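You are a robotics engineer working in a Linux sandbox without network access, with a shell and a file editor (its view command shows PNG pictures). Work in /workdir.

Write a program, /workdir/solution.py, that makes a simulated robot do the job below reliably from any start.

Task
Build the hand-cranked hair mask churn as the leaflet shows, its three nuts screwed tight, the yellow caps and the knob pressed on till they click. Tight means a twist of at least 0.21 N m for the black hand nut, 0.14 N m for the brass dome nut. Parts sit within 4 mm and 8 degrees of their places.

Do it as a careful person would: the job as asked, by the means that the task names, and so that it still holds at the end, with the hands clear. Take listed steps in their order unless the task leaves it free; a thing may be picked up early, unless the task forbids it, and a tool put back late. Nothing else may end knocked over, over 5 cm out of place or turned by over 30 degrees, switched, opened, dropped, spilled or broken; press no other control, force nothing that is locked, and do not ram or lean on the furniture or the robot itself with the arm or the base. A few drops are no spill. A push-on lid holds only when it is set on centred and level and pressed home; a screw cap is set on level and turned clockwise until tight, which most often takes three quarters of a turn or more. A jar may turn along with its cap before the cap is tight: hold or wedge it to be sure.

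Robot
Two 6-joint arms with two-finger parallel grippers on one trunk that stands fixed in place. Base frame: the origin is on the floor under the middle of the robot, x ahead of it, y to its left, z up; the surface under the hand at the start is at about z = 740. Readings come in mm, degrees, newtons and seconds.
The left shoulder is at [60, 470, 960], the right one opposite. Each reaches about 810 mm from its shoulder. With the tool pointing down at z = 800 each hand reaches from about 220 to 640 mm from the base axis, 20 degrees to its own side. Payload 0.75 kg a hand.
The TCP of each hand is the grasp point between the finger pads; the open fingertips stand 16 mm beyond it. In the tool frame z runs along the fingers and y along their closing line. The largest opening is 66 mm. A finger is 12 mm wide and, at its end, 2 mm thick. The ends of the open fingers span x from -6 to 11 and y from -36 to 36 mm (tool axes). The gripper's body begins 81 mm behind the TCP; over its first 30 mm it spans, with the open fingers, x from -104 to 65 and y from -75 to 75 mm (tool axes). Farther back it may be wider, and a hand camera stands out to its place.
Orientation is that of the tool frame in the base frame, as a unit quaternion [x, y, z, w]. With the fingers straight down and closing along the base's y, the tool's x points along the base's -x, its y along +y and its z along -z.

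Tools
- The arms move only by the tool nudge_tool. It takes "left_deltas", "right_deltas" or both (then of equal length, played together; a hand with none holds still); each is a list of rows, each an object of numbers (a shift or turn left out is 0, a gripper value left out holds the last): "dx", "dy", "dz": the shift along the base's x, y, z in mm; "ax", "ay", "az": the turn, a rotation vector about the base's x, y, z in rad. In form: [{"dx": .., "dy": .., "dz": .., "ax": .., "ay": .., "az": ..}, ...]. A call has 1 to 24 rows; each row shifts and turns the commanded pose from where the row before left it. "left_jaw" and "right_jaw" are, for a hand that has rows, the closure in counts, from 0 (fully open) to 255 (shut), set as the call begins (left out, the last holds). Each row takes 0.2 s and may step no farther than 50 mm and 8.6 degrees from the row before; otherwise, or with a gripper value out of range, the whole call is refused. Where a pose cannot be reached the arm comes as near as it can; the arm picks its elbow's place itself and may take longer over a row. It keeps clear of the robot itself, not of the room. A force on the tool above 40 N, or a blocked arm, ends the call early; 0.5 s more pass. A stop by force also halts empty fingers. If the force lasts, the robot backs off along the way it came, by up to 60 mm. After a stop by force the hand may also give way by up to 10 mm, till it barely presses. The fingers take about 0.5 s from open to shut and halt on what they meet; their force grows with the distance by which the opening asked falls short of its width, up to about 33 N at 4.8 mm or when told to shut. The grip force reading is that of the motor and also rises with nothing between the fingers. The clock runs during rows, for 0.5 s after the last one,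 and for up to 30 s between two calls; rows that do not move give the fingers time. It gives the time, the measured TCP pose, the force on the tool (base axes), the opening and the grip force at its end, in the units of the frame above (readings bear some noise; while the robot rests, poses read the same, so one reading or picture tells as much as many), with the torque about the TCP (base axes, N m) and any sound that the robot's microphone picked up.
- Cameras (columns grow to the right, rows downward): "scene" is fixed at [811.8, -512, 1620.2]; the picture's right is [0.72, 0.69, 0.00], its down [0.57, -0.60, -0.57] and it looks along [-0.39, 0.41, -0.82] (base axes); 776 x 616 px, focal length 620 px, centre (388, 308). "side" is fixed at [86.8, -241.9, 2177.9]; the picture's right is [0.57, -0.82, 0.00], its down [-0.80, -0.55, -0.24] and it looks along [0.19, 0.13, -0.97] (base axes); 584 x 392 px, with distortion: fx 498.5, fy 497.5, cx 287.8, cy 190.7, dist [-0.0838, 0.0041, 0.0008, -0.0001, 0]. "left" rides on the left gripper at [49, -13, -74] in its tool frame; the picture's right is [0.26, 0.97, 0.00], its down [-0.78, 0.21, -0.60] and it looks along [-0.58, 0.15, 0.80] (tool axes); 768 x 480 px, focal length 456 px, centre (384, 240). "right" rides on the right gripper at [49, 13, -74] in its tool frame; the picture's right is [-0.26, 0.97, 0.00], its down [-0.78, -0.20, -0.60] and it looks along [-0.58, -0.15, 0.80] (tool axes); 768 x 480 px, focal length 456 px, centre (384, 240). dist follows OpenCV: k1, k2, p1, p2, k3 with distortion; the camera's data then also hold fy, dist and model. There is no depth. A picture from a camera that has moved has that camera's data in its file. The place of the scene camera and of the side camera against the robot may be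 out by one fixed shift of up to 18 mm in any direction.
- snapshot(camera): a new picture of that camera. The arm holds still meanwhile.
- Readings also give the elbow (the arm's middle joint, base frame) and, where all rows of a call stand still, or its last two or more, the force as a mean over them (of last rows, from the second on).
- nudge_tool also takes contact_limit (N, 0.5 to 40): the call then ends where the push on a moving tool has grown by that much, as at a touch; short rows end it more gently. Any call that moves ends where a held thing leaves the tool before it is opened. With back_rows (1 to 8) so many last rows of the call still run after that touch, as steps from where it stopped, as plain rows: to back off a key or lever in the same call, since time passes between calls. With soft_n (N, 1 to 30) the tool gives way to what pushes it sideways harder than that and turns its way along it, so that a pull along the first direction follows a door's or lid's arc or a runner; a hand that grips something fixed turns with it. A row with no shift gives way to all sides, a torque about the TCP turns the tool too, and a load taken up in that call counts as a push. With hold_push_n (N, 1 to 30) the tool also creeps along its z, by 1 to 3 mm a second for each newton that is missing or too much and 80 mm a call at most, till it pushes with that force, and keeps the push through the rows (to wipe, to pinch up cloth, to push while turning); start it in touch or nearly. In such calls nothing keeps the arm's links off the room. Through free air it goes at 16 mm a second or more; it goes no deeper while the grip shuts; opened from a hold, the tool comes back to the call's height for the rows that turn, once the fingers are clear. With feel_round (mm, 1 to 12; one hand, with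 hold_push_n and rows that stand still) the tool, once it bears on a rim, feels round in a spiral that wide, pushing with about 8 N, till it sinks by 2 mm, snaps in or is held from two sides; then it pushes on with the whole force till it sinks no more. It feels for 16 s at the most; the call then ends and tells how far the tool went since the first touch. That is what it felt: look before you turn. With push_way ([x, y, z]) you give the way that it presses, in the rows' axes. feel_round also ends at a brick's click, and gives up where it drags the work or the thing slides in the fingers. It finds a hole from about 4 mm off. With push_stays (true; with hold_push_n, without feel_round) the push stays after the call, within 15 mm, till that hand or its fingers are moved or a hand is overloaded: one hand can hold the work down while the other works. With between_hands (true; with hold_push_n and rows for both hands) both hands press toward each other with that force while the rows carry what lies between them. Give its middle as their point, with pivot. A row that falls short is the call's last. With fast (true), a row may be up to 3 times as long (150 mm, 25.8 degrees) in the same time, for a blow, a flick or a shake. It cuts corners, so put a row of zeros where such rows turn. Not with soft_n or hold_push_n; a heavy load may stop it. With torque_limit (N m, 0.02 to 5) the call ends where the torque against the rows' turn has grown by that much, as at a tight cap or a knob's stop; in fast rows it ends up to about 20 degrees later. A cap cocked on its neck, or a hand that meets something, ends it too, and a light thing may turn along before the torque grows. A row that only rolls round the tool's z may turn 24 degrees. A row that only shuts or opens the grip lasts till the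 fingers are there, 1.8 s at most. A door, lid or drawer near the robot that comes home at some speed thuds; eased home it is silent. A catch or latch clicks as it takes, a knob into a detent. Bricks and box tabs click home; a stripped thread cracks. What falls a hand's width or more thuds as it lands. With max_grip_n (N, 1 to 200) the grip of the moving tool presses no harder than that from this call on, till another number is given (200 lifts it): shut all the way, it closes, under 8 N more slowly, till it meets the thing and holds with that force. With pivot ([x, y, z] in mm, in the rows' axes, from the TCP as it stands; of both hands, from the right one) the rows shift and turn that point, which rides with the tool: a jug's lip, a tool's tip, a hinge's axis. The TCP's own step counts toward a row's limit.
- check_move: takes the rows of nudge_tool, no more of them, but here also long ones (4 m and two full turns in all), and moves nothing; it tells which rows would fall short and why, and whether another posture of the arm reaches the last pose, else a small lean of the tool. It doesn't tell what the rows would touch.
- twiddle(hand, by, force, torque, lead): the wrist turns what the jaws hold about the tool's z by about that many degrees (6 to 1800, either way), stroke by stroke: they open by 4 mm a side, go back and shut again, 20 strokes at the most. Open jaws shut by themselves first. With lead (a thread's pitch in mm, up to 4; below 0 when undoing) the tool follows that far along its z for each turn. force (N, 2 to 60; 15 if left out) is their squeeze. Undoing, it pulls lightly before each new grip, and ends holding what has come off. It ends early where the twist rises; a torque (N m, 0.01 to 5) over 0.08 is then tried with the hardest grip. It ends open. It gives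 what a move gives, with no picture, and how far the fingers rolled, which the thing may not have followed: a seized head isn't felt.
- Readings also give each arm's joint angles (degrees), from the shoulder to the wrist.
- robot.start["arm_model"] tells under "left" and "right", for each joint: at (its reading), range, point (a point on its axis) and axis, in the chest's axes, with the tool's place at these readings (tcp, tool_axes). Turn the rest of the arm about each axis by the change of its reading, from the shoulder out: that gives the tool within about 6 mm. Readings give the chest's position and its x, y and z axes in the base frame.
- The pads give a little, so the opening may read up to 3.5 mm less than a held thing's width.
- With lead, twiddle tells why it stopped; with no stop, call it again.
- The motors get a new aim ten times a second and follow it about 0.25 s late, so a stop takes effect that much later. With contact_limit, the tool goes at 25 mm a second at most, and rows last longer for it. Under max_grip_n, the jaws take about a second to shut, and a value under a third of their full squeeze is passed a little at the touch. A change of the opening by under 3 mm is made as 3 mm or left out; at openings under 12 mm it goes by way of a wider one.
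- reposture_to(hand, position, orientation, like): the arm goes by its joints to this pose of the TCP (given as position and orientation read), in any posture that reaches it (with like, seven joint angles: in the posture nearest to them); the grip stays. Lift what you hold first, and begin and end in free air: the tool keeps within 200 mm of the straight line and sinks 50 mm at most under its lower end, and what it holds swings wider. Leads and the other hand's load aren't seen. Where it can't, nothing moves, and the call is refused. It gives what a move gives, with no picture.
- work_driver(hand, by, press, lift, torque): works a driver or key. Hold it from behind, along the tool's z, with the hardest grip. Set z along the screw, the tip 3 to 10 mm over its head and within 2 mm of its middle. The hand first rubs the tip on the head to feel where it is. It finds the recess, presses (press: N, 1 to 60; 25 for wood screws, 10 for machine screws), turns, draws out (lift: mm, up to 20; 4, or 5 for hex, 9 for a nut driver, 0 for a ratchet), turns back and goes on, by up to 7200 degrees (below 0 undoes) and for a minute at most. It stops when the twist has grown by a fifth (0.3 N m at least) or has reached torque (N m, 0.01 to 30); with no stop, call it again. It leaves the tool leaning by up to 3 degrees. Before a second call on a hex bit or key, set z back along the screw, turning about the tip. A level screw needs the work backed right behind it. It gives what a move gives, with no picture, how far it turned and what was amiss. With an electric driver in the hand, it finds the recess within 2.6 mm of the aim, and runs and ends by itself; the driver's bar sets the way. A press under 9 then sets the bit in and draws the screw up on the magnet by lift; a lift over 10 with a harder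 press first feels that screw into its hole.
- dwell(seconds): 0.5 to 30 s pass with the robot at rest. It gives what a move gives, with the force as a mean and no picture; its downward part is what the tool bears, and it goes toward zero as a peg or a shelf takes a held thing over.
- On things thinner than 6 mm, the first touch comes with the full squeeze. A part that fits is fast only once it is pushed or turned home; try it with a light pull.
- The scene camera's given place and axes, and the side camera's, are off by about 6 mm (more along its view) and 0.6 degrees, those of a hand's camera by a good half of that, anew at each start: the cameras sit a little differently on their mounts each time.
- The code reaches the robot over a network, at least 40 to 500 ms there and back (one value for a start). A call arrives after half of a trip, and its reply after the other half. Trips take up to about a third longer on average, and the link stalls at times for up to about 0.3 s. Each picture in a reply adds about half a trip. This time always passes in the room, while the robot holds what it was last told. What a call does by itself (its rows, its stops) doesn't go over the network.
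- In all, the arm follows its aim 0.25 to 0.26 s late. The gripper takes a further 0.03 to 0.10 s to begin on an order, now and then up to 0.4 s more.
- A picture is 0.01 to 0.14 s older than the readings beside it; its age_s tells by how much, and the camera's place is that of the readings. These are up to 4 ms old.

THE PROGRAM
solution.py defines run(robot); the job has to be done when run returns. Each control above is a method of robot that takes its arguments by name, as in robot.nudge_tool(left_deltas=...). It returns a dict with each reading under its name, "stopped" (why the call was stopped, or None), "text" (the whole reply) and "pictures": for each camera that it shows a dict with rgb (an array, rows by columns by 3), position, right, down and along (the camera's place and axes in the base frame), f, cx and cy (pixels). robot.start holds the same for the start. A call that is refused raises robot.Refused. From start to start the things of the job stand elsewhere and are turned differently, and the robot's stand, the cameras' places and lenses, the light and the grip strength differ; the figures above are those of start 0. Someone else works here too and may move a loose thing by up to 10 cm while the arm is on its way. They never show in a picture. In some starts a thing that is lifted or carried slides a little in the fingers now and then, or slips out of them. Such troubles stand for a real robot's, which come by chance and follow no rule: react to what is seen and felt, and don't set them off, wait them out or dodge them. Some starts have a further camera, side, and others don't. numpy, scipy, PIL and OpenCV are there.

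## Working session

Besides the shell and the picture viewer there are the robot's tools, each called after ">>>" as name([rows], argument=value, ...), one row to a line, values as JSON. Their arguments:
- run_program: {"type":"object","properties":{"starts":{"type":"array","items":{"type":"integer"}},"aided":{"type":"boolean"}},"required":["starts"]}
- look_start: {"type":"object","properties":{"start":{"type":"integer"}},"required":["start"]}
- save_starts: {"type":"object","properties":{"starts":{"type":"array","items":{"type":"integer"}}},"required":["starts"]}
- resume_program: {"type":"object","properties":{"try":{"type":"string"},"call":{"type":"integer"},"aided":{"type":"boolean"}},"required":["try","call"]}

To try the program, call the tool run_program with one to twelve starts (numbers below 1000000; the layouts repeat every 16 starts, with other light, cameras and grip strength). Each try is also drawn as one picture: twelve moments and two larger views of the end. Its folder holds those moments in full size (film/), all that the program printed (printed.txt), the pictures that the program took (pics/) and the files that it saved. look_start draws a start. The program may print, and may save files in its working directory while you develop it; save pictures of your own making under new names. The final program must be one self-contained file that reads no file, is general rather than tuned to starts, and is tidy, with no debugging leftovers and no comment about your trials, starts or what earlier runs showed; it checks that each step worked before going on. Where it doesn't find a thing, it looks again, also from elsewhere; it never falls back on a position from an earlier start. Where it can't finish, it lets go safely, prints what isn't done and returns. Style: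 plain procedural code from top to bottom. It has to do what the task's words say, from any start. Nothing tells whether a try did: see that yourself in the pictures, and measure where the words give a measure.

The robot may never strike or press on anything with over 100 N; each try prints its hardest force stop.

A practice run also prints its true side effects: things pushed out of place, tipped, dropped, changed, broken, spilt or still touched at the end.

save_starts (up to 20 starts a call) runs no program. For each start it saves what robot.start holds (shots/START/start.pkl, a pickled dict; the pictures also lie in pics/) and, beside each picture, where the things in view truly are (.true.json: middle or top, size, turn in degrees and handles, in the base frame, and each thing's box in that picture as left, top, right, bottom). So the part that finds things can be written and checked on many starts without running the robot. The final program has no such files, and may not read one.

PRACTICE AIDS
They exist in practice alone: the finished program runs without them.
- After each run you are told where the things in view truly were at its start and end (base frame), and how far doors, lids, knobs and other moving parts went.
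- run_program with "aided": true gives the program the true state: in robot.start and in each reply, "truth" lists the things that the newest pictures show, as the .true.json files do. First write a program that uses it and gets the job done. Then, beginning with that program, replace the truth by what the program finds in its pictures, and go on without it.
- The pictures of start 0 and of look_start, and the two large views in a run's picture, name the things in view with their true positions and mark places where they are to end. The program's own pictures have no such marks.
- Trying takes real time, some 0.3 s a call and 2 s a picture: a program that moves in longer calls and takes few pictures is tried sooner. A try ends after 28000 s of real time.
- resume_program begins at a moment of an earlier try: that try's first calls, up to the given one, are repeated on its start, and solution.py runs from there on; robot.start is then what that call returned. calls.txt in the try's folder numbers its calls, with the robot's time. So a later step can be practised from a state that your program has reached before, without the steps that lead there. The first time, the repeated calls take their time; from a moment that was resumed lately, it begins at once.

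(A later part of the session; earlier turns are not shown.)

```bash
cd /workdir; cat src/s5*.py src/s6*.py
```

```text
# ---------------------------------------------------------------- calibrating the arms

TABLE, MAT = 740., 748.
FLAT = np.array([30, 30, .05, .0005, .0005, .1])
ERROR_SPREAD = np.r_[np.array([.7, .5, .5, 2.2, 1.5, 2.5]) * DEG, 4, 2.5, 1.7, .005, .006, .003]
VIEW_SPREAD = np.array([.4, .4, .4, .001, .001, .001])


def aim_view(view, residue=np.zeros(6)):
    """Sets a view's pose from its joint readings and the arm's present error figures."""
    view['tool'] = tool_at(view['hand'], view['q'])
    T = view['tool'] @ arms[view['hand']]['mount']
    view['T'] = twist(residue, T[:3, 3]) @ T


def calibrate(views, parts, reaches):
    """Adjusts the arms' error figures and the places of flat-standing parts till the outlines lie on the edges in all views."""
    first_view = 24 + 6 * len(parts)
    spread = np.concatenate([ERROR_SPREAD] * 2 + [FLAT] * len(parts) + [VIEW_SPREAD] * len(views))
    x = np.r_[arms['left']['errors'], arms['right']['errors'], np.zeros(len(spread) - 24)]
    for reach in reaches:
        H, g = np.diag(spread ** -2), -x / spread ** 2
        for j, view in enumerate(views):
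            hand, eye = view['hand'], view['T'][:3, 3]
            _, points, axes = chain(hand, view['q'] + arms[hand]['offsets'])
            points, axes = np.vstack([points, [SHOULDER[hand]] * 3]), np.vstack([axes, np.eye(3)])
            carry = np.insert(np.c_[np.cross(axes, eye - points), axes], [6] * 3, np.eye(3, 6), 0).T
            for i, part in enumerate(parts):
                line = outline(view, part, parts)
                if len(line['uv']) > 10:
                    offset, strength = seek(view, line, reach)
                    by_camera = -sensitivity(view, line, eye)
                    A = np.c_[by_camera @ carry, sensitivity(view, line, part['T'][:3, 3]), by_camera]
                    weight = strength * (1 + line['contour']) / (1 + (offset / reach) ** 2) ** 2 / (2 * reach ** 2)
                    k = np.r_[np.arange(12) + 12 * (hand == 'right'), np.arange(6) + 24 + 6 * i, np.arange(6) + first_view + 6 * j]
                    H[np.ix_(k, k)] += A.T @ (A * weight[:, None])
                    g[k] += A.T @ (weight * offset)
        step = np.linalg.solve(H, g)
        x += step
        set_errors('left', x[:12].copy())
        set_errors('right', x[12:24].copy())
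        for part, change in zip(parts, step[24:].reshape(-1, 6)):
            part['T'] = twist(change, part['T'][:3, 3]) @ part['T']
        for view, residue in zip(views, x[first_view:].reshape(-1, 6)):
            aim_view(view, residue)
            view['residue'] = residue
# ---------------------------------------------------------------- finding the parts

# A colour is log(red / green), log(green / blue) and log(brightness / the picture's median), each with its spread.
COLOURS = dict(mat=((0, .23, 0), (.06, .07, .6)), green=((-.29, .33, -.3), (.1, .09, .6)), blue=((-.3, -.27, -.3), (.16, .17, .7)),
               red=((1.15, .26, -.7), (.35, .2, .8)), yellow=((.31, 1.4, -.2), (.1, .3, .6)), brass=((.35, 1.2, -.5), (.12, .35, .7)),
               brown=((.55, .6, -.6), (.13, .17, .6)), black=((.05, .15, -1.1), (.09, .15, .35)),
               white=((.09, .17, .4), (.04, .05, .3)), cream=((.11, .23, 0), (.04, .08, .6)), steel=((.07, .22, 0), (.1, .12, .8)))
CELL = 4.
GRID = np.stack(np.meshgrid(np.arange(200, 760, CELL), np.arange(-700, 640, CELL), indexing='ij'), -1)


def coloured(view, colour):
    """How well each pixel has a colour; steel has to show edges that cross as well."""
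    if colour not in view:
        logs = np.log(view['image'] + 6)
        grey = logs.mean(2)
        tint = np.dstack([logs[..., :2] - logs[..., 1:] - arms[view['hand']]['cast'], grey - np.median(grey[view['free']])])
        mean, spread = np.float32(COLOURS[colour])
        likeness = np.exp(-.5 * (((tint - mean) / spread) ** 2).sum(2))
        if colour == 'steel':
            corners = cv2.cornerMinEigenVal(cv2.GaussianBlur(grey, (0, 0), 1), 13)
            likeness = np.minimum(2.5 * cv2.GaussianBlur(likeness, (0, 0), 3), 1) * corners / (corners + 6e-4)
        view[colour] = np.float16(likeness)
    return np.float32(view[colour])


def measure_cast(hand, views):
    """Finds a camera's colour cast from the mat."""
    logs = np.log(np.vstack([view['image'][view['free']][::50] for view in views]) + 6)
    tints, cast = logs[:, :2] - logs[:, 1:] - COLOURS['mat'][0][:2], np.zeros(2)
    for width in (.1, .07, .05, .04):
        cast = np.median(tints[norm(tints - cast) < width], 0)
    arms[hand]['cast'] = np.float32(cast)


def floor(points):
    """The height of the mat or the table under some points."""
    if 'mat' not in things:
        return np.full(np.shape(points)[:-1], MAT)
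    mat = things['mat']
    inside = np.abs((points[..., :2] - mat['T'][:2, 3]) @ mat['T'][:2, :2]) < mat['skin'][:, :2].max(0) - .7
    return np.where(inside.all(-1), MAT, TABLE)


def on_table(points):
    """Which points lie on the part of the table that is round the mat and in front of the leaflet."""
    x, y = np.moveaxis(points[..., :2] - things['mat']['T'][:2, 3], -1, 0)
    return (x > -210) & (x < np.where(np.abs(y) < 290, 180, 230)) & (y > -600) & (y < 520)


def settled(part, R, xy):
    """A part with its middle over xy, turned by R and lowered onto what lies beneath."""
    T = pose(R, np.r_[xy[:2], 0] - R @ part['middle'])
    skin = apply(T, part['skin'])
    lift = (floor(skin) - skin[:, 2]).max() + {'bridge': 8, 'mat': -8}.get(part['name'], 0)
    return dict(part, T=shifted(T, UP * lift))


def attitudes(part):
    """The ways in which a part can rest on level ground."""
    found = []
    for tilt in part['rests']:
        period = 360 / part['teeth'] if 'teeth' in part else part['period'] if tilt in (0, 180) else 360
        count = int(period * DEG * min(part['size'], 150) / 5) + 1
        found += [rot_z(k * period * DEG / count) @ rot_y(tilt * DEG) @ rot_z(45 * DEG * (tilt == 90)) for k in range(count)]
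    return found


def slopes(part, xy):
    """The tilts that the mat's edge may give a part near xy."""
    found = [np.eye(3)]
    if 'mat' in things and part['size'] < 60:
        mat = things['mat']
        local = (xy - mat['T'][:2, 3]) @ mat['T'][:2, :2]
        beyond = np.abs(local) - mat['skin'][:, :2].max(0)
        axis = np.argmax(beyond)
        if abs(beyond[axis]) < part['size']:
            along = np.cross(UP, mat['T'][:3, axis] * np.sign(local[axis]))
            found += [turn(along * share * min(8 / part['size'], .6)) for share in (.6, 1.1)]
    return found


def uncovered(view, parts):
    """The pixels of a view that neither the fingers nor some parts cover."""
    free = np.uint8(view['free'])
    for part in parts:
        for s in part['solids']:
            if 'outline' in s and part['name'] != 'mat':
                rim = s['outline'].get('corners', s['outline']['p'][::3])
                points = apply(part['T'], np.vstack([np.c_[rim, np.full(len(rim), z)] for z in (s['z0'], s['z1'])]))
                if ((points - view['T'][:3, 3]) @ view['T'][:3, 2]).min() > 10:
                    hull = cv2.convexHull(np.int32(project(view, points)))
                    cv2.polylines(cv2.fillConvexPoly(free, hull, 0), [hull], True, 0, 11)
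    return free


def top_view(views, colour, height, others):
    """How well the views agree on a colour at each cell of the grid, at a height above the floor."""
    points = np.dstack([GRID, floor(GRID) + height])
    total, weights = 0, .05
    for view in views:
        uv = np.float32(project(view, points))
        weight = (300 / norm(points - view['T'][:3, 3])) ** 4 * cv2.remap(uncovered(view, others), uv, None, cv2.INTER_NEAREST)
        total = total + weight * cv2.remap(cv2.blur(coloured(view, colour), (5, 5)), uv, None, cv2.INTER_LINEAR)
        weights = weights + weight
    return np.float32(total / weights)


def stencil(part, R):
    """A filter that answers where a part's footprint stands out from its surroundings."""
    corners = (part['skin'] - part['middle']) @ R.T
    half = int(norm(corners[:, :2]).max() / CELL) + 4
    inside = np.zeros((2 * half + 1,) * 2, np.float32)
    cv2.fillConvexPoly(inside, cv2.convexHull(np.int32(np.round(corners[:, 1::-1] / CELL + half))), 1)
    around = cv2.dilate(inside, np.ones((7, 7))) - inside
    return inside / inside.sum() - .7 * around / around.sum()


def candidates(views, part, others, count, allowed):
    """The likeliest places of a kind of part, each with the attitudes that suit it."""
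    height = {'mat': 0, 'base': 16, 'bridge': 16, 'big gear': 12, 'bar': 11, 'paddle': 20, 'crank': 8, 'pot': 10}.get(part['name'], part['height'] * .6)
    evidence = top_view(views, part['colour'], height, others)
    ways = attitudes(part)
    scores = np.array([cv2.filter2D(evidence, -1, stencil(part, R), borderType=cv2.BORDER_CONSTANT) for R in ways])
    best = scores.max(0) * allowed
    found = []
    while len(found) < count and best.max() > max(.02, .2 * scores.max()):
        i, j = np.unravel_index(best.argmax(), best.shape)
        near = scores[:, max(i - 2, 0):i + 3, max(j - 2, 0):j + 3].max((1, 2))
        margin = .97 if part['size'] > 100 else .6
        found.append((GRID[i, j], [R for R, score in zip(ways, near) if score >= margin * best[i, j]]))
        best[norm(GRID - GRID[i, j]) < max(20, .7 * part['size'])] = 0
    return found


def glide(views, part, others, reach):
    """Shifts a part over the table, by up to reach, to where its outline lies best on edges; gives it with that score."""
    steps = np.arange(-reach, reach + .1, 1.5)
    shifts = np.stack(np.meshgrid(steps, steps, [0.]), -1).reshape(-1, 3)
    total, count = 0, 20
    for view in views:
        line = outline(view, part, others)
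        pick = slice(None, None, len(line['uv']) // 120 + 1)
        k = np.round(np.arctan2(line['n'][pick, 1], line['n'][pick, 0]) * 8 / np.pi).astype(int) % 8
        uv = line['uv'][pick, None] + project(view, middle(part) + shifts) - project(view, middle(part))
        uv = np.clip(uv + .5, 0, np.array(view['free'].shape[::-1]) - 1).astype(int)
        total, count = total + edge_maps(view)[k[:, None], uv[..., 1], uv[..., 0]].sum(0, float), count + len(k)
    return total.max() / count, dict(part, T=shifted(part['T'], shifts[total.argmax()]))


def best_views(views, point, count):
    def rank(view):
        return norm(point - view['T'][:3, 3]) / (.01 + in_picture(view, project(view, point + 15 * np.r_[np.eye(3), -np.eye(3)])).mean() ** 3)
    return [view for view in sorted(views, key=rank)[:count] if in_picture(view, project(view, point[None]))[0]]


def colour_share(views, part, others):
    """How much of a part's outline has the part's colour on its inside."""
    values = [0.]
    for view in views:
        line = outline(view, part, others)
        pick = line['contour'] & ~np.array([s['steel'] for s in part['solids']])[line['solid']]
        uv = (line['uv'] - 2.5 * line['n'] + .5)[pick].astype(int)
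        values += list(coloured(view, part['colour'])[uv[:, 1], uv[:, 0]])
    return np.mean(values)


def refined(views, part, others, spread, reaches=(4, 3, 2, 1.5, 1.2)):
    motion, share, _, _ = fit(views, [part], middle(part), spread, others, reaches=reaches)
    return dict(moved(part, motion), share=share)


def best_tooth(views, part, others):
    """A gear turned by whole teeth so that its square fits the views best."""
    turns = np.arange(0, part['period'], 360 / part['teeth']) * DEG
    fits = [refined(views, dict(part, T=part['T'] @ at(0, 0, 0, a)), others, [1, 1, .3, .01, .01, .03], (1.2,)) for a in turns]
    return max(fits, key=lambda guess: guess['share'])


def identify(views, part, xy, ways, others):
    """The pose near xy in which a kind of part fits the views best."""
    large = part['size'] > 100
    views = best_views(views, np.r_[xy, MAT + 10], 6 if large else 4)
    if not views:
        return dict(part, score=0)
    tilts = slopes(part, xy)
    guesses = sorted((glide(views[:3], settled(part, tilt @ R, xy), others, {'pot': 36, 'base': 15, 'bridge': 15, 'paddle': 15}.get(part['name'], 9)) for R in ways for tilt in tilts),
                     key=lambda guess: -guess[0])
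    give = .12 if len(tilts) > 1 else .01
    spread = [4, 4, .3 + 10 * give, give, give, .1]
    fits = [refined(views, settled(guess, guess['T'][:3, :3], middle(guess)), others, spread) for _, guess in guesses[:4]]
    best = max(fits, key=lambda guess: guess['share'])
    if 'teeth' in part:
        best = best_tooth(views, best, others)
    return dict(best, score=best['share'] * min(1, colour_share(views, best, others) / .3))


def find(views, part, others, count=1, within=True):
    """Up to count parts of a kind that the views show apart from the others, the best first."""
    allowed = within & on_table(GRID)
    for other in others:
        if other['name'] != 'mat':
            corners = cv2.convexHull(np.int32((apply(other['T'], other['skin'])[:, 1::-1] - GRID[0, 0, ::-1]) / CELL + .5))
            allowed = allowed & (cv2.fillConvexPoly(np.zeros(allowed.shape, np.uint8), corners, 1) == 0)
    tries = count + (4 if part['colour'] == 'steel' else 2 if part['size'] < 100 else 1)
    fits = [identify(views, part, xy, ways, others) for xy, ways in candidates(views, part, others, tries, allowed)]
    found = []
    for guess in sorted(fits, key=lambda guess: -guess['score']):
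        if guess['score'] > .1 and all(norm(middle(guess) - middle(other)) > 18 for other in found):
            found.append(guess)
    return found


def find_mat(views):
    """Finds the mat, and with it a first calibration of both arms."""
    places = candidates(views, KINDS['mat'], [], 1, True)
    if not places:
        raise Trouble('the mat is nowhere to be seen')
    xy, ways = places[0]
    mat = settled(KINDS['mat'], ways[len(ways) // 2], xy)
    masks = [cv2.morphologyEx(cv2.blur(coloured(view, 'mat'), (3, 3)), cv2.MORPH_CLOSE, np.ones((41, 41))) for view in views]
    calibrate([dict(view, image=cv2.merge([100 + 100 * mask] * 3)) for view, mask in zip(views, masks)], [mat],
              (50, 40, 30, 25, 20, 16, 12, 9, 7, 5))
    for view in views:
        aim_view(view)
    calibrate(views, [mat], (5, 4, 3))
    return mat


def find_all(views, names):
    """Enters the parts of some kinds in things, the clearest first."""
    for least in (.55, .4):
        wanted = [KINDS[name] for name in names if len(of_kind(name)) < KINDS[name]['count']]
        fits = [guess for part in wanted for guess in find(views, part, list(things.values()), part['count'] - len(of_kind(part['name'])))]
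        for guess in sorted(fits, key=lambda guess: -guess['score']):
            count = len(of_kind(guess['name']))
            if guess['score'] > least and count < guess['count'] and all(norm(middle(guess) - middle(p)) > 18 or p['size'] > 100 for p in things.values()):
                things[guess['name'] + ' 2' * count] = guess


def of_kind(name):
    return [part for part in things.values() if part['name'] == name]
```

```bash
cd /workdir; cat src/s7*.py
```

```text
# ---------------------------------------------------------------- planning

def block(low, high, step=11.):
    axes = [np.linspace(a, b, int((b - a) / step) + 2) for a, b in zip(low, high)]
    points = np.stack(np.meshgrid(*axes), -1).reshape(-1, 3)
    return points[((points == low) | (points == high)).any(1)]


def wireframe(corners, step):
    return np.vstack([np.linspace(a, b, int(norm(b - a) / step) + 2) for i, a in enumerate(corners) for b in corners[:i]])


def thinned(points, cell):
    return points[np.unique(np.round(points / cell), axis=0, return_index=True)[1]]


BODY = thinned(np.vstack([block([-24, -75, -115], [24, 75, -81]), block([-35, -35, -240], [35, 35, -81]),
                          block([-104, -28, -135], [-30, 28, -84]), block([24, -25, -98], [66, 25, -70])]), 8)
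CLAW = np.vstack([FINGER, thinned(wireframe(FINGER, 2), 4), thinned(wireframe(KNUCKLE, 4), 8)])
MAP_CORNER, MAP_CELL = np.array([0., -800.]), 2.
MAP = np.stack(np.meshgrid(np.arange(450), np.arange(800), indexing='ij'), -1) * MAP_CELL + MAP_CORNER
# The ribs and pegs of the mat, on which parts are laid out.
HOLDERS = kind('holders', 'mat', [solid(box(8, 58, u, 103), 0, 8) for u in (-90, 90)] +
               [solid(circle(4, u, v), 0, 30) for u, v in ((200, 28), (275, 28), (350, 48), (350, 113))])
# The front edge (x, z) of the shelf that carries the arms, and the balls round the hand (centre, radius) that have to clear it.
SHELF, GUARDS = (144, 834), np.array([[0, 38, -55, 81], [0, -38, -55, 81], [-144, 0, -110, 35], [0, 0, -118, 108]])
REACH = 588.
TILTS = np.r_[-170:-50:10, -50:90:5, 90:181:10]
PARK = {hand: pose(DOWN, [290, 400 * side, 1040]) for hand, side in SIDE.items()}
# Where a kind is gripped: x, y, height of the fingertips, how far they reach past its axis, width, step of the closing direction.
HOLDS = {'base': [(x, 0, z, 6, 8, 15) for x in (105, -105) for z in (40, 70, 95, 110.5)],
         'pot': [(0, y, 42, 10, 3, 15) for y in (52.5, -52.5)],
         'bar': [(x, 0, 22, 9, 6, 15) for x in (20, -20)],
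         'paddle': [(0, 0, 62, 8, 12, 15)],
         'sleeve': [(0, 0, 58, 10, 20, 15)],
         'bridge': [(x, 0, -2, 6, 50, 180) for x in (-5, -15, 5, 15)],
         'nut': [(0, 0, z, 5, 29, 15) for z in (4, 6)],
         'collar': [(0, 0, z, 3, 24, 15) for z in (1, 3)],
         'bush': [(0, 0, z, 3, 28, 15) for z in (7, 9)],
         'gear': [(0, 0, z, 4, 47, 36) for z in (2, 4)],
         'cap': [(0, 0, z, 5, 18, 15) for z in (2, 4)],
         'big gear': [(0, 0, 16, 8, 24, 15)],
         'crank': [(0, 0, z, 4, 32, 15) for z in (1, 3)],
         'knob': [(0, 0, 12, 6, 22, 15)],
         'dome nut': [(0, 0, z, 6, 24, 15) for z in (3, 6)]}
failed_grips = []


def grasps(name, tilts):
    """The tool's poses in a part's frame at which it can be gripped, and a cost for each. A tilt above 0 lowers the camera."""
    found, costs = [], []
    for x, y, low, past, _, step in HOLDS[name]:
        yaws = np.arange(0, 360, step) + 90 * (name == 'gear')
        tilt, yaw = (a.ravel() * DEG for a in np.meshgrid(tilts, yaws))
        R = rot_y(-tilt) @ DOWN
        centre = np.outer(low + past * np.abs(np.cos(tilt)) + 5 * np.abs(np.sin(tilt)), UP) + [0, y, 0]
        found.append(pose(rot_z(yaw), [x, 0, 0]) @ pose(R, centre - R @ [3 * ('nut' not in name), 0, 15.5 - past]))
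        costs.append(np.abs(tilt / DEG - 12) / 30 + .5 * (low > HOLDS[name][0][2]) + np.abs(x - HOLDS[name][0][0]) / 30 * (name == 'bridge'))
    return np.vstack(found), np.concatenate(costs)


def opening(name):
    return min(max(HOLDS[name][0][4] + 12, 18), 59)


def cells(points):
    index = np.round((points[..., :2] - MAP_CORNER) / MAP_CELL).astype(int)
    return np.clip(index[..., 0], 0, MAP.shape[0] - 1), np.clip(index[..., 1], 0, MAP.shape[1] - 1)


def heights(parts):
    """A map of the heights of the table, the leaflet, the wall and some parts."""
    if 'mat' not in things:
        return np.full(MAP.shape[:2], MAT + 122, np.float32)
    x, y = np.moveaxis(MAP - things['mat']['T'][:2, 3], -1, 0)
    H = np.where((x > 260) | (x < -230), TABLE + 50, floor(MAP))
    H = np.where((x > 195) & (np.abs(y) < 270), TABLE + 30 + 1.3 * (x - 195), H)
    H = np.float32(np.where(y < -622, 2000, np.where(MAP[..., 0] < SHELF[0] + 30, SHELF[1] + 30, H)))
    shapes = []
    for part in (*parts, dict(HOLDERS, T=things['mat']['T'])):
        for s in part['solids'] * (part['name'] != 'mat'):
            rim = s['rod'] if 'rod' in s else [np.r_[p, z] for p in s['outline']['p'][::2] for z in (s['z0'], s['z1'])]
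            points = apply(part['T'], np.array(rim))
            shapes.append((points[:, 2].max(), points, 'rod' in s or any(hole.get('r', 0) > 30 for hole in s['holes'])))
    drawn = np.zeros_like(H)
    for top, points, hollow in sorted(shapes, key=lambda shape: shape[0]):
        hull = cv2.convexHull(np.int32((points[:, 1::-1] - MAP_CORNER[::-1]) / MAP_CELL * 16))
        if hollow:
            cv2.polylines(drawn, [hull], True, top, 1, shift=4)
        else:
            cv2.fillConvexPoly(drawn, hull, top, shift=4)
    return np.maximum(H, drawn)


def grown(H, margin):
    size = 2 * round(margin / MAP_CELL) + 1
    return cv2.dilate(H, cv2.getStructuringElement(cv2.MORPH_ELLIPSE, (size, size)))


def headroom(H, T, points):
    """For each pose, how far the lowest of some points that ride with it lies above a map of heights."""
    W = apply(T, points)
    return (W[..., 2] - H[cells(W)]).min(-1)


def strain(hand, T, reach=REACH):
    """How awkward tool poses are for an arm; infinite where it cannot take them."""
    q = joints_for(hand, T) / DEG
    wrist = norm(apply(inverse(arms[hand]['stand']) @ T, [0, 0, -HAND]) - SHOULDER[hand])
    clear = (norm(np.maximum(apply(T, GUARDS[:, :3])[..., ::2] - SHELF, 0)) > GUARDS[:, 3]).all(-1)
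    able = (clear & (wrist < reach) & (wrist > 230) & (q[..., 1] < 67) & (q[..., 2] < 160) & (np.abs(q[..., 3]) < 115) &
            (q[..., 4] > 14) & (q[..., 4] < 118) & (np.abs(q[..., 5]) < 162) & (T[..., 2, 2] < -.05))
    cost = ((np.maximum(wrist - 535, 0) / 35) ** 2 + (q[..., 3] / 70) ** 2 + (q[..., 5] / 110) ** 2 +
            (np.maximum(45 - q[..., 4], 0) / 20) ** 2)
    return np.where(able, cost, np.inf)


def grip_costs(hand, T, part, others, rise):
    """What it costs to grip a part among others with the tool at each of the poses T, and to go up from there by rise."""
    _, first, same = np.unique(np.round(T.reshape(-1, 16) @ np.sqrt(np.arange(16)), 5), return_index=True, return_inverse=True)
    T = T[first]
    cost = np.maximum(strain(hand, T), strain(hand, shifted(T, UP * rise), REACH + 8) - 1.5)
    for failed in failed_grips:
        cost += 3 * (norm(T[:, :3, 3] - failed[:3, 3]) < 25) * ((T[:, :3, :3] * failed[:3, :3]).sum((1, 2)) > 2.7)
    able = np.flatnonzero(np.isfinite(cost))
    fingers = np.vstack(finger_corners(CLAW, opening(part['name'])))
    around, every = heights(others), heights([*others, part])
    for H, points, least, penalty in ((grown(every, 2), fingers, 0, np.inf), (grown(every, 8), BODY, 5, np.inf),
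                                      (grown(around, 5), fingers, -.1, 1.), (grown(around, 16), BODY, 14, .7)):
        for batch in np.array_split(able, len(able) // 400 + 1):
            cost[batch] += np.where(headroom(H, T[batch], points) < least, penalty, 0)
        able = able[np.isfinite(cost[able])]
    return cost[same]


def apart(key):
    return [part for name, part in things.items() if name != key]


def turned(T, period):
    """The poses that look like T for a part with this period."""
    return T @ pose(rot_z(np.arange(0, 360, period or 15) * DEG), np.zeros(3))


def plan_grip(key, start, goals, rise, tilts=TILTS):
    """The cost, hand and grasp that best take a part from its pose start to one of some goals, and that goal."""
    part, best = things[key], (np.inf,)
    G, own = grasps(part['name'], tilts)
    for hand in SIDE:
        cost = own + grip_costs(hand, start @ G, dict(part, T=start), apart(key), 50)
        able = np.flatnonzero(np.isfinite(cost))
        if len(able):
            T = (goals[:, None] @ G[able]).reshape(-1, 4, 4)
            total = cost[able] + 1.5 * grip_costs(hand, T, dict(part, T=goals[0]), apart(key), rise).reshape(len(goals), -1)
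            i, j = np.unravel_index(total.argmin(), total.shape)
            best = min(best, (total[i, j], hand, G[able[j]], goals[i]), key=lambda plan: plan[0])
    return best


def outer_points(hand, width=0):
    """Points on the outside of a hand, opened at least to a width, and of what it holds, in the tool's frame."""
    arm = arms[hand]
    points = [BODY, *finger_corners(CLAW[::3], max(arm['width'], width))]
    return np.vstack(points + ([apply(arm['grip'], things[arm['held']]['skin'])] if arm['held'] else []))


def travel(hand, T, jaw=None):
    """Takes a hand, with what it holds, to a pose: straight up, across where that clears everything, and straight down."""
    arm = arms[hand]
    points = outer_points(hand, jaw or 0)
    H = grown(heights(apart(arm['held'])), 14)
    ways = []
    for up, down, via in np.ndindex(7, 7, 2):
        ends = shifted(arm['T'], UP * up * 25), shifted(T, UP * down * 25)
        detour = [shifted(PARK[hand], [70, -200 * SIDE[hand], 0])] * via
        q = joints_for(hand, np.array([ends[0], *detour, ends[1]]))
        if (up == 0 or np.isfinite(strain(hand, ends[0]))) and (down == 0 or np.isfinite(strain(hand, ends[1]))):
            ways.append((up + down + 5 * via, up, down, ends, q))
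    best = (-np.inf,)
    for _, up, down, ends, q in sorted(ways, key=lambda way: way[0]):
        samples = np.vstack([np.linspace(a, b, int(np.abs(b - a).max() / (2.5 * DEG)) + 2) for a, b in zip(q, q[1:])])
        room = headroom(H, np.array([tool_at(hand, sample) for sample in samples]), points).min()
        best = max(best, (room, up, down, ends, q), key=lambda way: way[0])
        if room > 16:
            break
    room, up, down, ends, q = best
    if room < 0:
        raise Trouble(f'the {hand} hand has no clear way')
    if up:
        go(hand, ends[0], pace=20)
    path = list(q[1:]) + straight(hand, ends[1], T) * (down > 0)
    follow({hand: path}, pace=24 if arm['held'] else 36, rest=1, jaw=None if arm['held'] else jaw)


def park(hand):
    if norm(arms[hand]['T'][:3, 3] - PARK[hand][:3, 3]) > 15:
        travel(hand, PARK[hand])


def other(hand):
    return 'left' if hand == 'right' else 'right'


def sighting(hand, point, yaw, distance):
    """The pose, as upright as the arm's reach allows, from which a hand's camera sees a point from a distance or a little more."""
    outwards = unit(np.r_[point[:2] - SHOULDER[hand][:2], 0])
    R = np.array([turn(np.cross(outwards, UP) * tilt * DEG) for tilt in range(0, 60, 5)]) @ rot_z(-SIDE[hand] * yaw * DEG) @ DOWN
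    H = grown(heights(list(things.values())), 14)
    for more in (0, 30, 60):
        T = pose(R, point - R @ apply(MOUNT[hand], (distance + more) * unit(np.array([0, -.2, 1]))))
        able = np.flatnonzero((strain(hand, T) < 4) & (headroom(H, T, outer_points(hand, 66)) > 16))
        if len(able):
            return T[able[0]]
    return None


def vantage(hand, near, point, radius):
    """The pose, close to near and turned like it, from which a hand's camera best sees what lies round a point, past its fingers and load."""
    arm, R = arms[hand], near[:3, :3]
    rays = unit(np.array([(u, v, 1) for u in (0, -.2, .2, -.4, .4) for v in (-.1, -.25)]))
    distances = np.repeat(np.arange(110, 260, 20.) + radius, len(rays))
    T = pose(R, point - apply(arm['mount'], np.tile(rays, (8, 1)) * distances[:, None]) @ R.T)
    room = headroom(grown(heights(apart(arm['held'])), 14), T, outer_points(hand, 66 * (not arm['held'])))
    able = np.flatnonzero((room > 16) & np.isfinite(strain(hand, T)))
    if not len(able):
        raise Trouble(f'the {hand} hand has no place to look from')
    ring = point + np.c_[circle(radius)['p'][::3], np.ones(len(circle(radius)['p'][::3]))]
    view = dict(T=arm['mount'], tool=np.eye(4), f=456, centre=np.array([384, 240]), image=np.zeros((480, 768)))
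    mask_fingers(view, arm['width'] if arm['held'] else 66)
    costs = []
    for i in able:
        shown, eye = in_picture(view, project(view, apply(inverse(T[i]), ring))), apply(T[i], arm['mount'][:3, 3])
        for key, part in things.items():
            back = inverse(T[i] @ arm['grip'] if key == arm['held'] else part['T'])
            if key == arm['held'] or (part.get('seat') is not None and norm(middle(part) - point) < 150):
                shown &= ~hidden(part['solids'], apply(back, ring), apply(back, eye))
        costs.append(distances[i] + 250 * (1 - shown.mean()) + 3 * (i % len(rays)) + .5 * norm(T[i, :3, 3] - near[:3, 3]))
    return T[able[np.argmin(costs)]]
```

```bash
cd /workdir; cat src/s8*.py src/s9*.py
```

```text
# ---------------------------------------------------------------- looking round

# Points to look at, for the left hand and mirrored for the right, each with the tool's yaw in degrees.
SURVEY = ((330, 430, 15), (330, 270, 15), (330, 100, 15), (450, 20, -20), (500, 0, 100), (560, 120, 50), (570, 280, 15),
          (570, 440, 15), (440, 360, -50), (430, 230, 110))


def views_of(hand, sights, distance):
    views = []
    for point, yaw in sights:
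        T = sighting(hand, point, yaw, distance)
        if T is not None:
            travel(hand, T, jaw=66)
            views.append(look(hand))
    return views


def table_sights(hand, yaw_by=0):
    return [(np.array([x, y * SIDE[hand], MAT]), yaw + yaw_by) for x, y, yaw in SURVEY]


def survey():
    """Looks the table over with both hands, calibrates them and finds the parts."""
    views = []
    for hand in SIDE:
        park(hand)
    for hand in SIDE:
        own = views_of(hand, table_sights(hand), 320)
        park(hand)
        measure_mount(hand, own)
        for view in own:
            aim_view(view)
            mask_fingers(view, 66)
        measure_cast(hand, own)
        views += own
    things['mat'] = find_mat(views)
    for names in (('base', 'bridge'), ('pot', 'bar', 'big gear', 'sleeve'), ('knob', 'bush', 'cap', 'dome nut', 'nut', 'gear')):
        find_all(views, names)
        calibrate(views, [part for part in things.values() if lean(part['T']) < DEG], (6, 5, 4, 3, 2, 2, 1.5))
    find_all(views, ('crank', 'paddle', 'collar'))
    for hand, arm in arms.items():
        arm['T'] = tool_at(hand, arm['q'])
    for key in [name + ' 2' * k for name, part in KINDS.items() for k in range(part['count'])]:
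        if key not in things:
            search(key, things['mat']['T'][:3, 3])
    things['base']['seat'] = np.eye(4)


def rounds_of_views(point):
    """Ever more views: first round a point, then of the whole table, then of the whole table from other sides."""
    ring = [(point + [x, y, 0], yaw) for x, y, yaw in ((0, 0, 15), (-70, 0, 60), (0, 70, -30), (70, 0, 40), (0, -70, 0))]
    views = []
    for sights in ([ring, ring], map(table_sights, SIDE), [table_sights(hand, 35) for hand in SIDE]):
        for hand, own in zip(SIDE, sights):
            views += views_of(hand, [sight for sight in own if sight[0][1] * SIDE[hand] > -110], 290)
            park(hand)
        yield views


def search(key, near):
    """Finds a loose part anew."""
    part = KINDS[key.removesuffix(' 2')]
    for views in rounds_of_views(np.r_[near[:2], MAT]):
        found = find(views, part, apart(key))
        if found and found[0]['score'] > .42:
            things[key] = found[0]
            return
    raise Trouble(f'the {key} is nowhere to be seen')


def search_churn():
    """Finds the base anew, with all that is built on it."""
    T, loose = things['base']['T'], [part for key, part in things.items() if key not in built()]
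    for views in rounds_of_views(T[:3, 3]):
        for guess in find(views, KINDS['base'], loose, within=norm(GRID - T[:2, 3]) < 150):
            start = at(*guess['T'][:2, 3], MAT, heading(T) + wrap(heading(guess['T']) - heading(T), np.pi)) @ inverse(T)
            motion, share, _, _ = fit(best_views(views, middle(guess), 4), [things[key] for key in built()], T[:3, 3],
                                      [5, 5, .5, .002, .002, .05], loose, start, (12, *CLOSE))
            if share > .4:
                move_churn(motion)
                things['base']['lost'] = False
                return
    raise Trouble('the churn is nowhere to be seen')


# ---------------------------------------------------------------- handling

CLOSE = (9, 7, 5, 3, 2, 1.5)
# How far the parts that are free to move in their seats may have shifted and turned there.
PLAY = {'bar': [1.5, 1.5, .1, .003, .003, .04], 'paddle': [1, 1, .1, .012, .012, .05], 'gear': [.7, .7, .1, .01, .01, .07],
        'cap': [.7, .7, .1, .01, .01, .01], 'big gear': [.4, .4, .1, .01, .01, .07], 'crank': [.7, .7, .1, .01, .01, .06],
        'knob': [1.5, 1.5, .1, .01, .01, .01]}


def built():
    return [key for key, part in things.items() if part.get('seat') is not None]


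def move_churn(motion):
    for key in built():
        things[key] = moved(things[key], motion)


def check_churn(view, again=False):
    """Fits the firm parts of the churn, as one, to a view; again means that a view from close by was fitted just before."""
    T = things['base']['T']
    if not again:
        move_churn(at(*T[:2, 3], MAT, heading(T)) @ inverse(T))
    firm = [key for key in built() if things[key]['name'] not in PLAY]
    tries = [([.5, .5, .5, .001, .001, .002], CLOSE[2:])] if again else [([1.5, 1.5, 1.2, .003, .003, .007], CLOSE),
                                                                         ([7, 7, 1.2, .003, .003, .04], (30, 22, 16, 12, *CLOSE))]
    for spread, reaches in tries:
        motion, share, count, _ = fit([view], [things[key] for key in firm], view['tool'][:3, 3], spread,
                                      [part for key, part in things.items() if key not in firm], reaches=reaches)
        if count > 50 and share > .42:
            move_churn(motion)
            return True
    return False


def need_churn(view):
    if not check_churn(view):
        things['base']['lost'] = True
        raise Trouble('the churn is not where it was')


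def check_part(views, key, spread, lifts=(0,)):
    """Fits one part to close views, also trying it higher up by lifts; tells whether it still is about where it was."""
    part, others = things[key], apart(key)
    guesses = [part] + [glide(views, moved(part, at(0, 0, lift)), others, 2 * spread[0])[1] for lift in lifts]
    fits = [refined(views, guess, others, spread, CLOSE) for guess in guesses]
    best = max(fits, key=lambda guess: guess['share'] + .03 * (guess is fits[0]))
    if best['share'] > .35:
        things[key] = best
    return best['share'] > .35


def check_grip(view):
    """Fits the held part to a view of its hand; it may have slid down between the pads, swung or spun."""
    arm = arms[view['hand']]
    part, own, pads = things[arm['held']], [dict(view, T=arm['mount'])], np.array([3., 0, 10])
    down, axis = -view['tool'][2, :3] * [1, 0, 1], arm['grip'][:3, 2]
    swings, spins = (-.3, -.15, 0, .15, .3), (-.4, -.2, 0, .2, .4) if part['period'] else (0,)
    tries = ((0, .8, [(0, 0, 0)]), (.08, .5, [(slide, 0, 0) for slide in np.arange(1.5, min(25, part['height']), 1.5)]),
             (.14, .42, [(slide, swing, spin) for slide in (-4, 0, 4, 8) for swing in swings for spin in spins]))
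    best = -1, arm['grip']
    for doubt, enough, slips in tries:
        for slide, swing, spin in slips:
            grip = twist(np.r_[slide * down, spin * axis + [0, swing, 0]], pads) @ arm['grip']
            motion, share, _, _ = fit(own, [dict(part, T=grip)], pads, [1.5, .5, 1.2, .01, .02 + .2 * doubt, .03 + .2 * doubt], reaches=CLOSE[1:])
            best = max(best, (share - doubt, motion @ grip), key=lambda guess: guess[0])
        if best[0] > enough:
            break
    motion, share, _, _ = fit(own, [dict(part, T=best[1])], pads, [1, .5, 1, .01, .015, .02], reaches=CLOSE[2:])
    if share > .4:
        arm['grip'] = motion @ best[1]
    part['T'] = view['tool'] @ arm['grip']
    return share > .4


def close_in(hand, T, width):
    """Brings the fingers, opened to a width, down round what is to be gripped with the tool at T."""
    travel(hand, shifted(T, UP * 22), jaw=width)
    line_up(hand, shifted(T, UP * 9), -UP, np.zeros(3), 1.8, 1)
    nudge(hand, UP * (T[2, 3] - arms[hand]['T'][2, 3]), pace=4)


def pick(key, hand, grasp):
    arm, part = arms[hand], things[key]
    park(other(hand))
    travel(hand, vantage(hand, part['T'] @ grasp, middle(part), part['size']), jaw=66)
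    give = .01 + .04 * (lean(part['T']) > DEG)
    view = look(hand)
    part['lost'] = True
    if not check_part([view], key, [3, 3, .7, give, give, .05]):
        raise Trouble(f'the {key} is not where it was')
    failed_grips.append(things[key]['T'] @ grasp)
    close_in(hand, things[key]['T'] @ grasp, opening(part['name']))
    set_jaw(hand, 0, max_grip_n=200)
    if abs(arm['width'] + 1 - HOLDS[part['name']][0][4]) > 3.2:
        raise Trouble(f'the {key} is not between the fingers')
    grip = inverse(arm['T']) @ things[key]['T']
    arm.update(held=key, grip=shifted(grip, [0, -apply(grip, grasp[:3, 3])[1], 0]))
    things[key]['lost'] = False
    failed_grips.pop()
    nudge(hand, UP * 40, pace=8)


def height(hand, goal):
    """How far the held part is above a goal."""
    return (inverse(goal) @ held_pose(hand))[2, 3]


def fitting_points(part):
    """The points of a part that have to meet their goal."""
    return np.array([(-105, 0, 0), (105, 0, 0)] if part['name'] == 'bridge' else [(0, 0, 0)])


def aside(hand, goal):
    points = fitting_points(things[arms[hand]['held']])
    return norm((apply(inverse(goal) @ held_pose(hand), points) - points)[:, :2]).max()


def lower(hand, goal, level):
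    """Lowers the held part to a level above its goal, step by step while it follows; tells whether it got there."""
    start = arms[hand]['T']
    top = aimed = height(hand, goal)
    while (before := height(hand, goal)) > level + 1.5 and aside(hand, goal) < 6:
        aimed = min(aimed - 2.5, max(level, before - 10))
        go(hand, shifted(start, goal[:3, 2] * (aimed - top)), pace=3.5, rest=1, touching=True)
        if height(hand, goal) > max(aimed + 5, before - 1.5):
            break
    return height(hand, goal) < level + 2.5 and aside(hand, goal) < 6


def hover(hand, goal, level):
    """Lines the held part up at a level above its goal."""
    grip = arms[hand]['grip']
    points = apply(grip, fitting_points(things[arms[hand]['held']]))
    line_up(hand, goal @ at(0, 0, level) @ inverse(grip), -goal[:3, 2], points, .9, 2)


def let_go(hand):
    """Eases the push off and opens the fingers a little."""
    arm = arms[hand]
    nudge(hand, np.zeros(3))
    for _ in range(5):
        if arm['force'][2] > 6:
            send({hand: [row([0, 0, (arm['force'][2] - 3) / 2.2])]})
    key, arm['held'] = arm['held'], None
    things[key]['T'] = held_pose(hand)
    set_jaw(hand, opening(things[key]['name']))


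def free_spot(part, R, hands):
    """The pose, turned by R, in which a part can be set down on level ground, handy for some hands and with room round it."""
    H = heights([other for other in things.values() if other is not part])
    level = (H == floor(MAP)) & on_table(MAP)
    room = np.maximum(*(cv2.distanceTransform(np.uint8(level & (H == z)), cv2.DIST_L2, 3) for z in (MAT, TABLE))) * MAP_CELL
    around = cv2.distanceTransform(np.uint8(H <= MAT + 1), cv2.DIST_L2, 3) * MAP_CELL
    remote = np.max([norm(MAP - SHOULDER[hand][:2]) for hand in hands], 0)
    cost = (np.maximum(np.abs(remote - 420), 40) + np.maximum(310 - MAP[..., 0], 0) - 1.5 * np.minimum(around, 45) +
            .05 * norm(MAP - middle(part)[:2]) + 1e4 * (room < norm((part['skin'] - part['middle']) @ R[:2].T).max() + 5))
    return settled(part, R, MAP.reshape(-1, 2)[cost.argmin()])['T']


def set_down(hand, goal):
    """Stands the held part on the table."""
    travel(hand, goal @ at(0, 0, 25) @ inverse(arms[hand]['grip']))
    check_grip(look(hand))
    hover(hand, goal, 9)
    lower(hand, goal, -1)
    key = arms[hand]['held']
    let_go(hand)
    things[key] = settled(things[key], goal[:3, :3], middle(things[key]))


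def halts(part, T):
    """The poses in which a part that lies at T may be laid down on its way: upright, or on its side if it is not upright yet."""
    ways = [rot_z(yaw * DEG) for yaw in range(0, part['period'] or 90, 90)]
    if lean(T) > 40 * DEG and 90 in part['rests']:
        ways += [rot_z(yaw * DEG) @ rot_y(90 * DEG) @ rot_z(45 * DEG) for yaw in range(0, 360, 90)]
    return [turned(free_spot(part, R, hands), 360 if part['period'] > 45 else part['period'])
            for hands in (SIDE, ['left' if T[1, 3] > 0 else 'right']) for R in ways]


def plan_fetch(key, start, goals, rise, tilts, most=2):
    """The cheapest way to take a part from start to one of some goals, with at most so many halts: its cost and its legs."""
    direct = plan_grip(key, start, goals, rise, tilts)
    best = direct[0], [direct]
    if most and direct[0] > 6:
        firsts = sorted((plan_grip(key, start, halt, 30) for halt in halts(things[key], start)), key=lambda leg: leg[0])
        for further in range(most):
            for first in firsts:
                if first[0] + 4 + 12 * further < best[0]:
                    cost, legs = plan_fetch(key, first[3], goals, rise, tilts, further)
                    best = min(best, (first[0] + 3 + cost, [first, *legs]), key=lambda plan: plan[0])
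    return best
# ---------------------------------------------------------------- moving the churn within reach

STUD_TOPS, AXLE_TOP = [(-105, 0, 120), (105, 0, 120)], (-45, 0, 171)


def stretch(T, points, hands):
    """For poses of the base, the longest way from the nearest shoulder to the wrist of an upright hand over one of some points."""
    wrists = apply(T, np.array(points) + [0, 0, HAND + 20])
    return np.min([norm(wrists - SHOULDER[hand]) for hand in hands], 0).max(-1)


def between(A, B, share):
    return twist(share * untwist(B @ inverse(A), A[:3, 3]), A[:3, 3]) @ A


def base_site(points, hands):
    """The pose to which the base can be slid, clear of the loose parts, that brings some of its points best within reach."""
    T = things['base']['T']
    H = grown(heights([part for key, part in things.items() if key not in built()]), 6)
    if 'bridge' not in built():
        H = np.maximum(H, heights([dict(things['bridge'], solids=[solid(box(130, 82), 0, 8)])]))
    blocked = (H > MAT + 1) | (floor(MAP) < MAT)
    sole = thinned(block([-125, -65, 0], [125, 65, 0], 9), 1)
    askew = wrap(heading(T) - heading(things['mat']['T']), np.pi)
    turns = [0, -askew / 2, -askew, -askew - 10 * DEG, -askew + 10 * DEG]
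    moves = np.stack(np.meshgrid(np.arange(-120, 41, 4.), np.arange(-300, 301, 4.), turns), -1).reshape(-1, 3)

    def along(moves, t):
        return pose(rot_z(heading(T) + t * moves[:, 2]), T[:3, 3] + t * moves * [1, 1, 0])

    ends = along(moves, 1)
    far = np.max([np.minimum(*(stretch(ends, [top], [hand]) for top in STUD_TOPS)) for hand in SIDE], 0)
    cost = np.maximum(stretch(ends, points, hands), 562) + .2 * np.maximum(far - 650, 0)
    moves = moves[np.argsort(cost + .03 * norm(moves[:, :2]) + 40 * np.abs(askew + moves[:, 2]))]
    at_start = blocked[cells(apply(T, sole))].sum()
    for batch in np.array_split(moves, len(moves) // 500):
        for t in np.linspace(1, 0, 12, endpoint=False):
            batch = batch[blocked[cells(apply(along(batch, t), sole))].sum(1) <= at_start * (1.2 - t) * 1.25]
        if len(batch):
            return along(batch, 1)[0]
    return T


def plan_slide(goal):
    """What it costs to slide the base to a goal, and for each hand the part and the grasp: a stud, or the nut on it."""
    start, total, grips = things['base']['T'], 0, {}
    for hand, side in SIDE.items():
        stud = max(apply(start, STUD_TOPS), key=lambda point: side * point[1])
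        key = next((key for key in ('nut', 'nut 2') if key in built() and norm(middle(things[key]) - stud) < 20), 'base')
        G, own = grasps(things[key]['name'], np.arange(-10, 51, 5))
        T = things[key]['T'] @ G
        cost = own + np.where(norm(T[:, :2, 3] - stud[:2]) < 30, 0, np.inf) + grip_costs(hand, T, things[key], apart(key), 40)
        move_churn(goal @ inverse(start))
        cost += grip_costs(hand, things[key]['T'] @ G, things[key], apart(key), 40)
        move_churn(start @ inverse(goal))
        total += cost.min() / 4
        grips[hand] = key, G[cost.argmin()]
    return total, grips


def slide_base(goal):
    """Slides the base with both hands."""
    cost, grips = plan_slide(goal)
    if cost == np.inf:
        raise Trouble('the base cannot be gripped')
    for hand, (key, grasp) in grips.items():
        T = things[key]['T'] @ grasp
        travel(hand, vantage(hand, T, T[:3, 3], 20), jaw=66)
        need_churn(look(hand))
        close_in(hand, things[key]['T'] @ grasp, opening(things[key]['name']))
    send({hand: [row([0])] for hand in SIDE}, jaw=0, max_grip_n=200)
    start, tools = things['base']['T'], {hand: arms[hand]['T'] for hand in SIDE}
    count = int(norm(apply(goal, STUD_TOPS) - apply(start, STUD_TOPS)).max() / 4) + 2
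    aims, lag = [between(start, goal, k / count) for k in range(count + 1)], dict(left=0, right=0)
    for _ in range(3):
        follow({hand: [joints_for(hand, shifted(T @ inverse(start) @ tools[hand], 6 * UP + lag[hand])) for T in aims] for hand in SIDE},
               touching=True, rest=2)
        miss = {hand: ((goal @ inverse(start) @ tools[hand])[:3, 3] - arms[hand]['T'][:3, 3]) * [1, 1, 0] for hand in SIDE}
        if max(map(norm, miss.values())) < 2.5:
            break
        aims, lag = [goal], {hand: lag[hand] + .8 * miss[hand] for hand in SIDE}
    follow({hand: [joints_for(hand, pose(arms[hand]['T'][:3, :3], [*arms[hand]['T'][:2, 3], tools[hand][2, 3]]))] for hand in SIDE}, rest=1)
    was, now = (np.array([T[:3, 3] * [1, 1, 0] for T in poses]) for poses in (tools.values(), [arms[hand]['T'] for hand in SIDE]))
    angle = np.arctan2(*(now[0] - now[1])[1::-1]) - np.arctan2(*(was[0] - was[1])[1::-1])
    move_churn(twist(np.r_[(now - was).mean(0), UP * angle], was.mean(0)))
    for hand, (key, _) in grips.items():
        set_jaw(hand, opening(things[key]['name']) + 6)
    for hand in SIDE:
        T = arms[hand]['T']
        travel(hand, vantage(hand, T, T[:3, 3], 20), jaw=66)
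        check_churn(look(hand))
```

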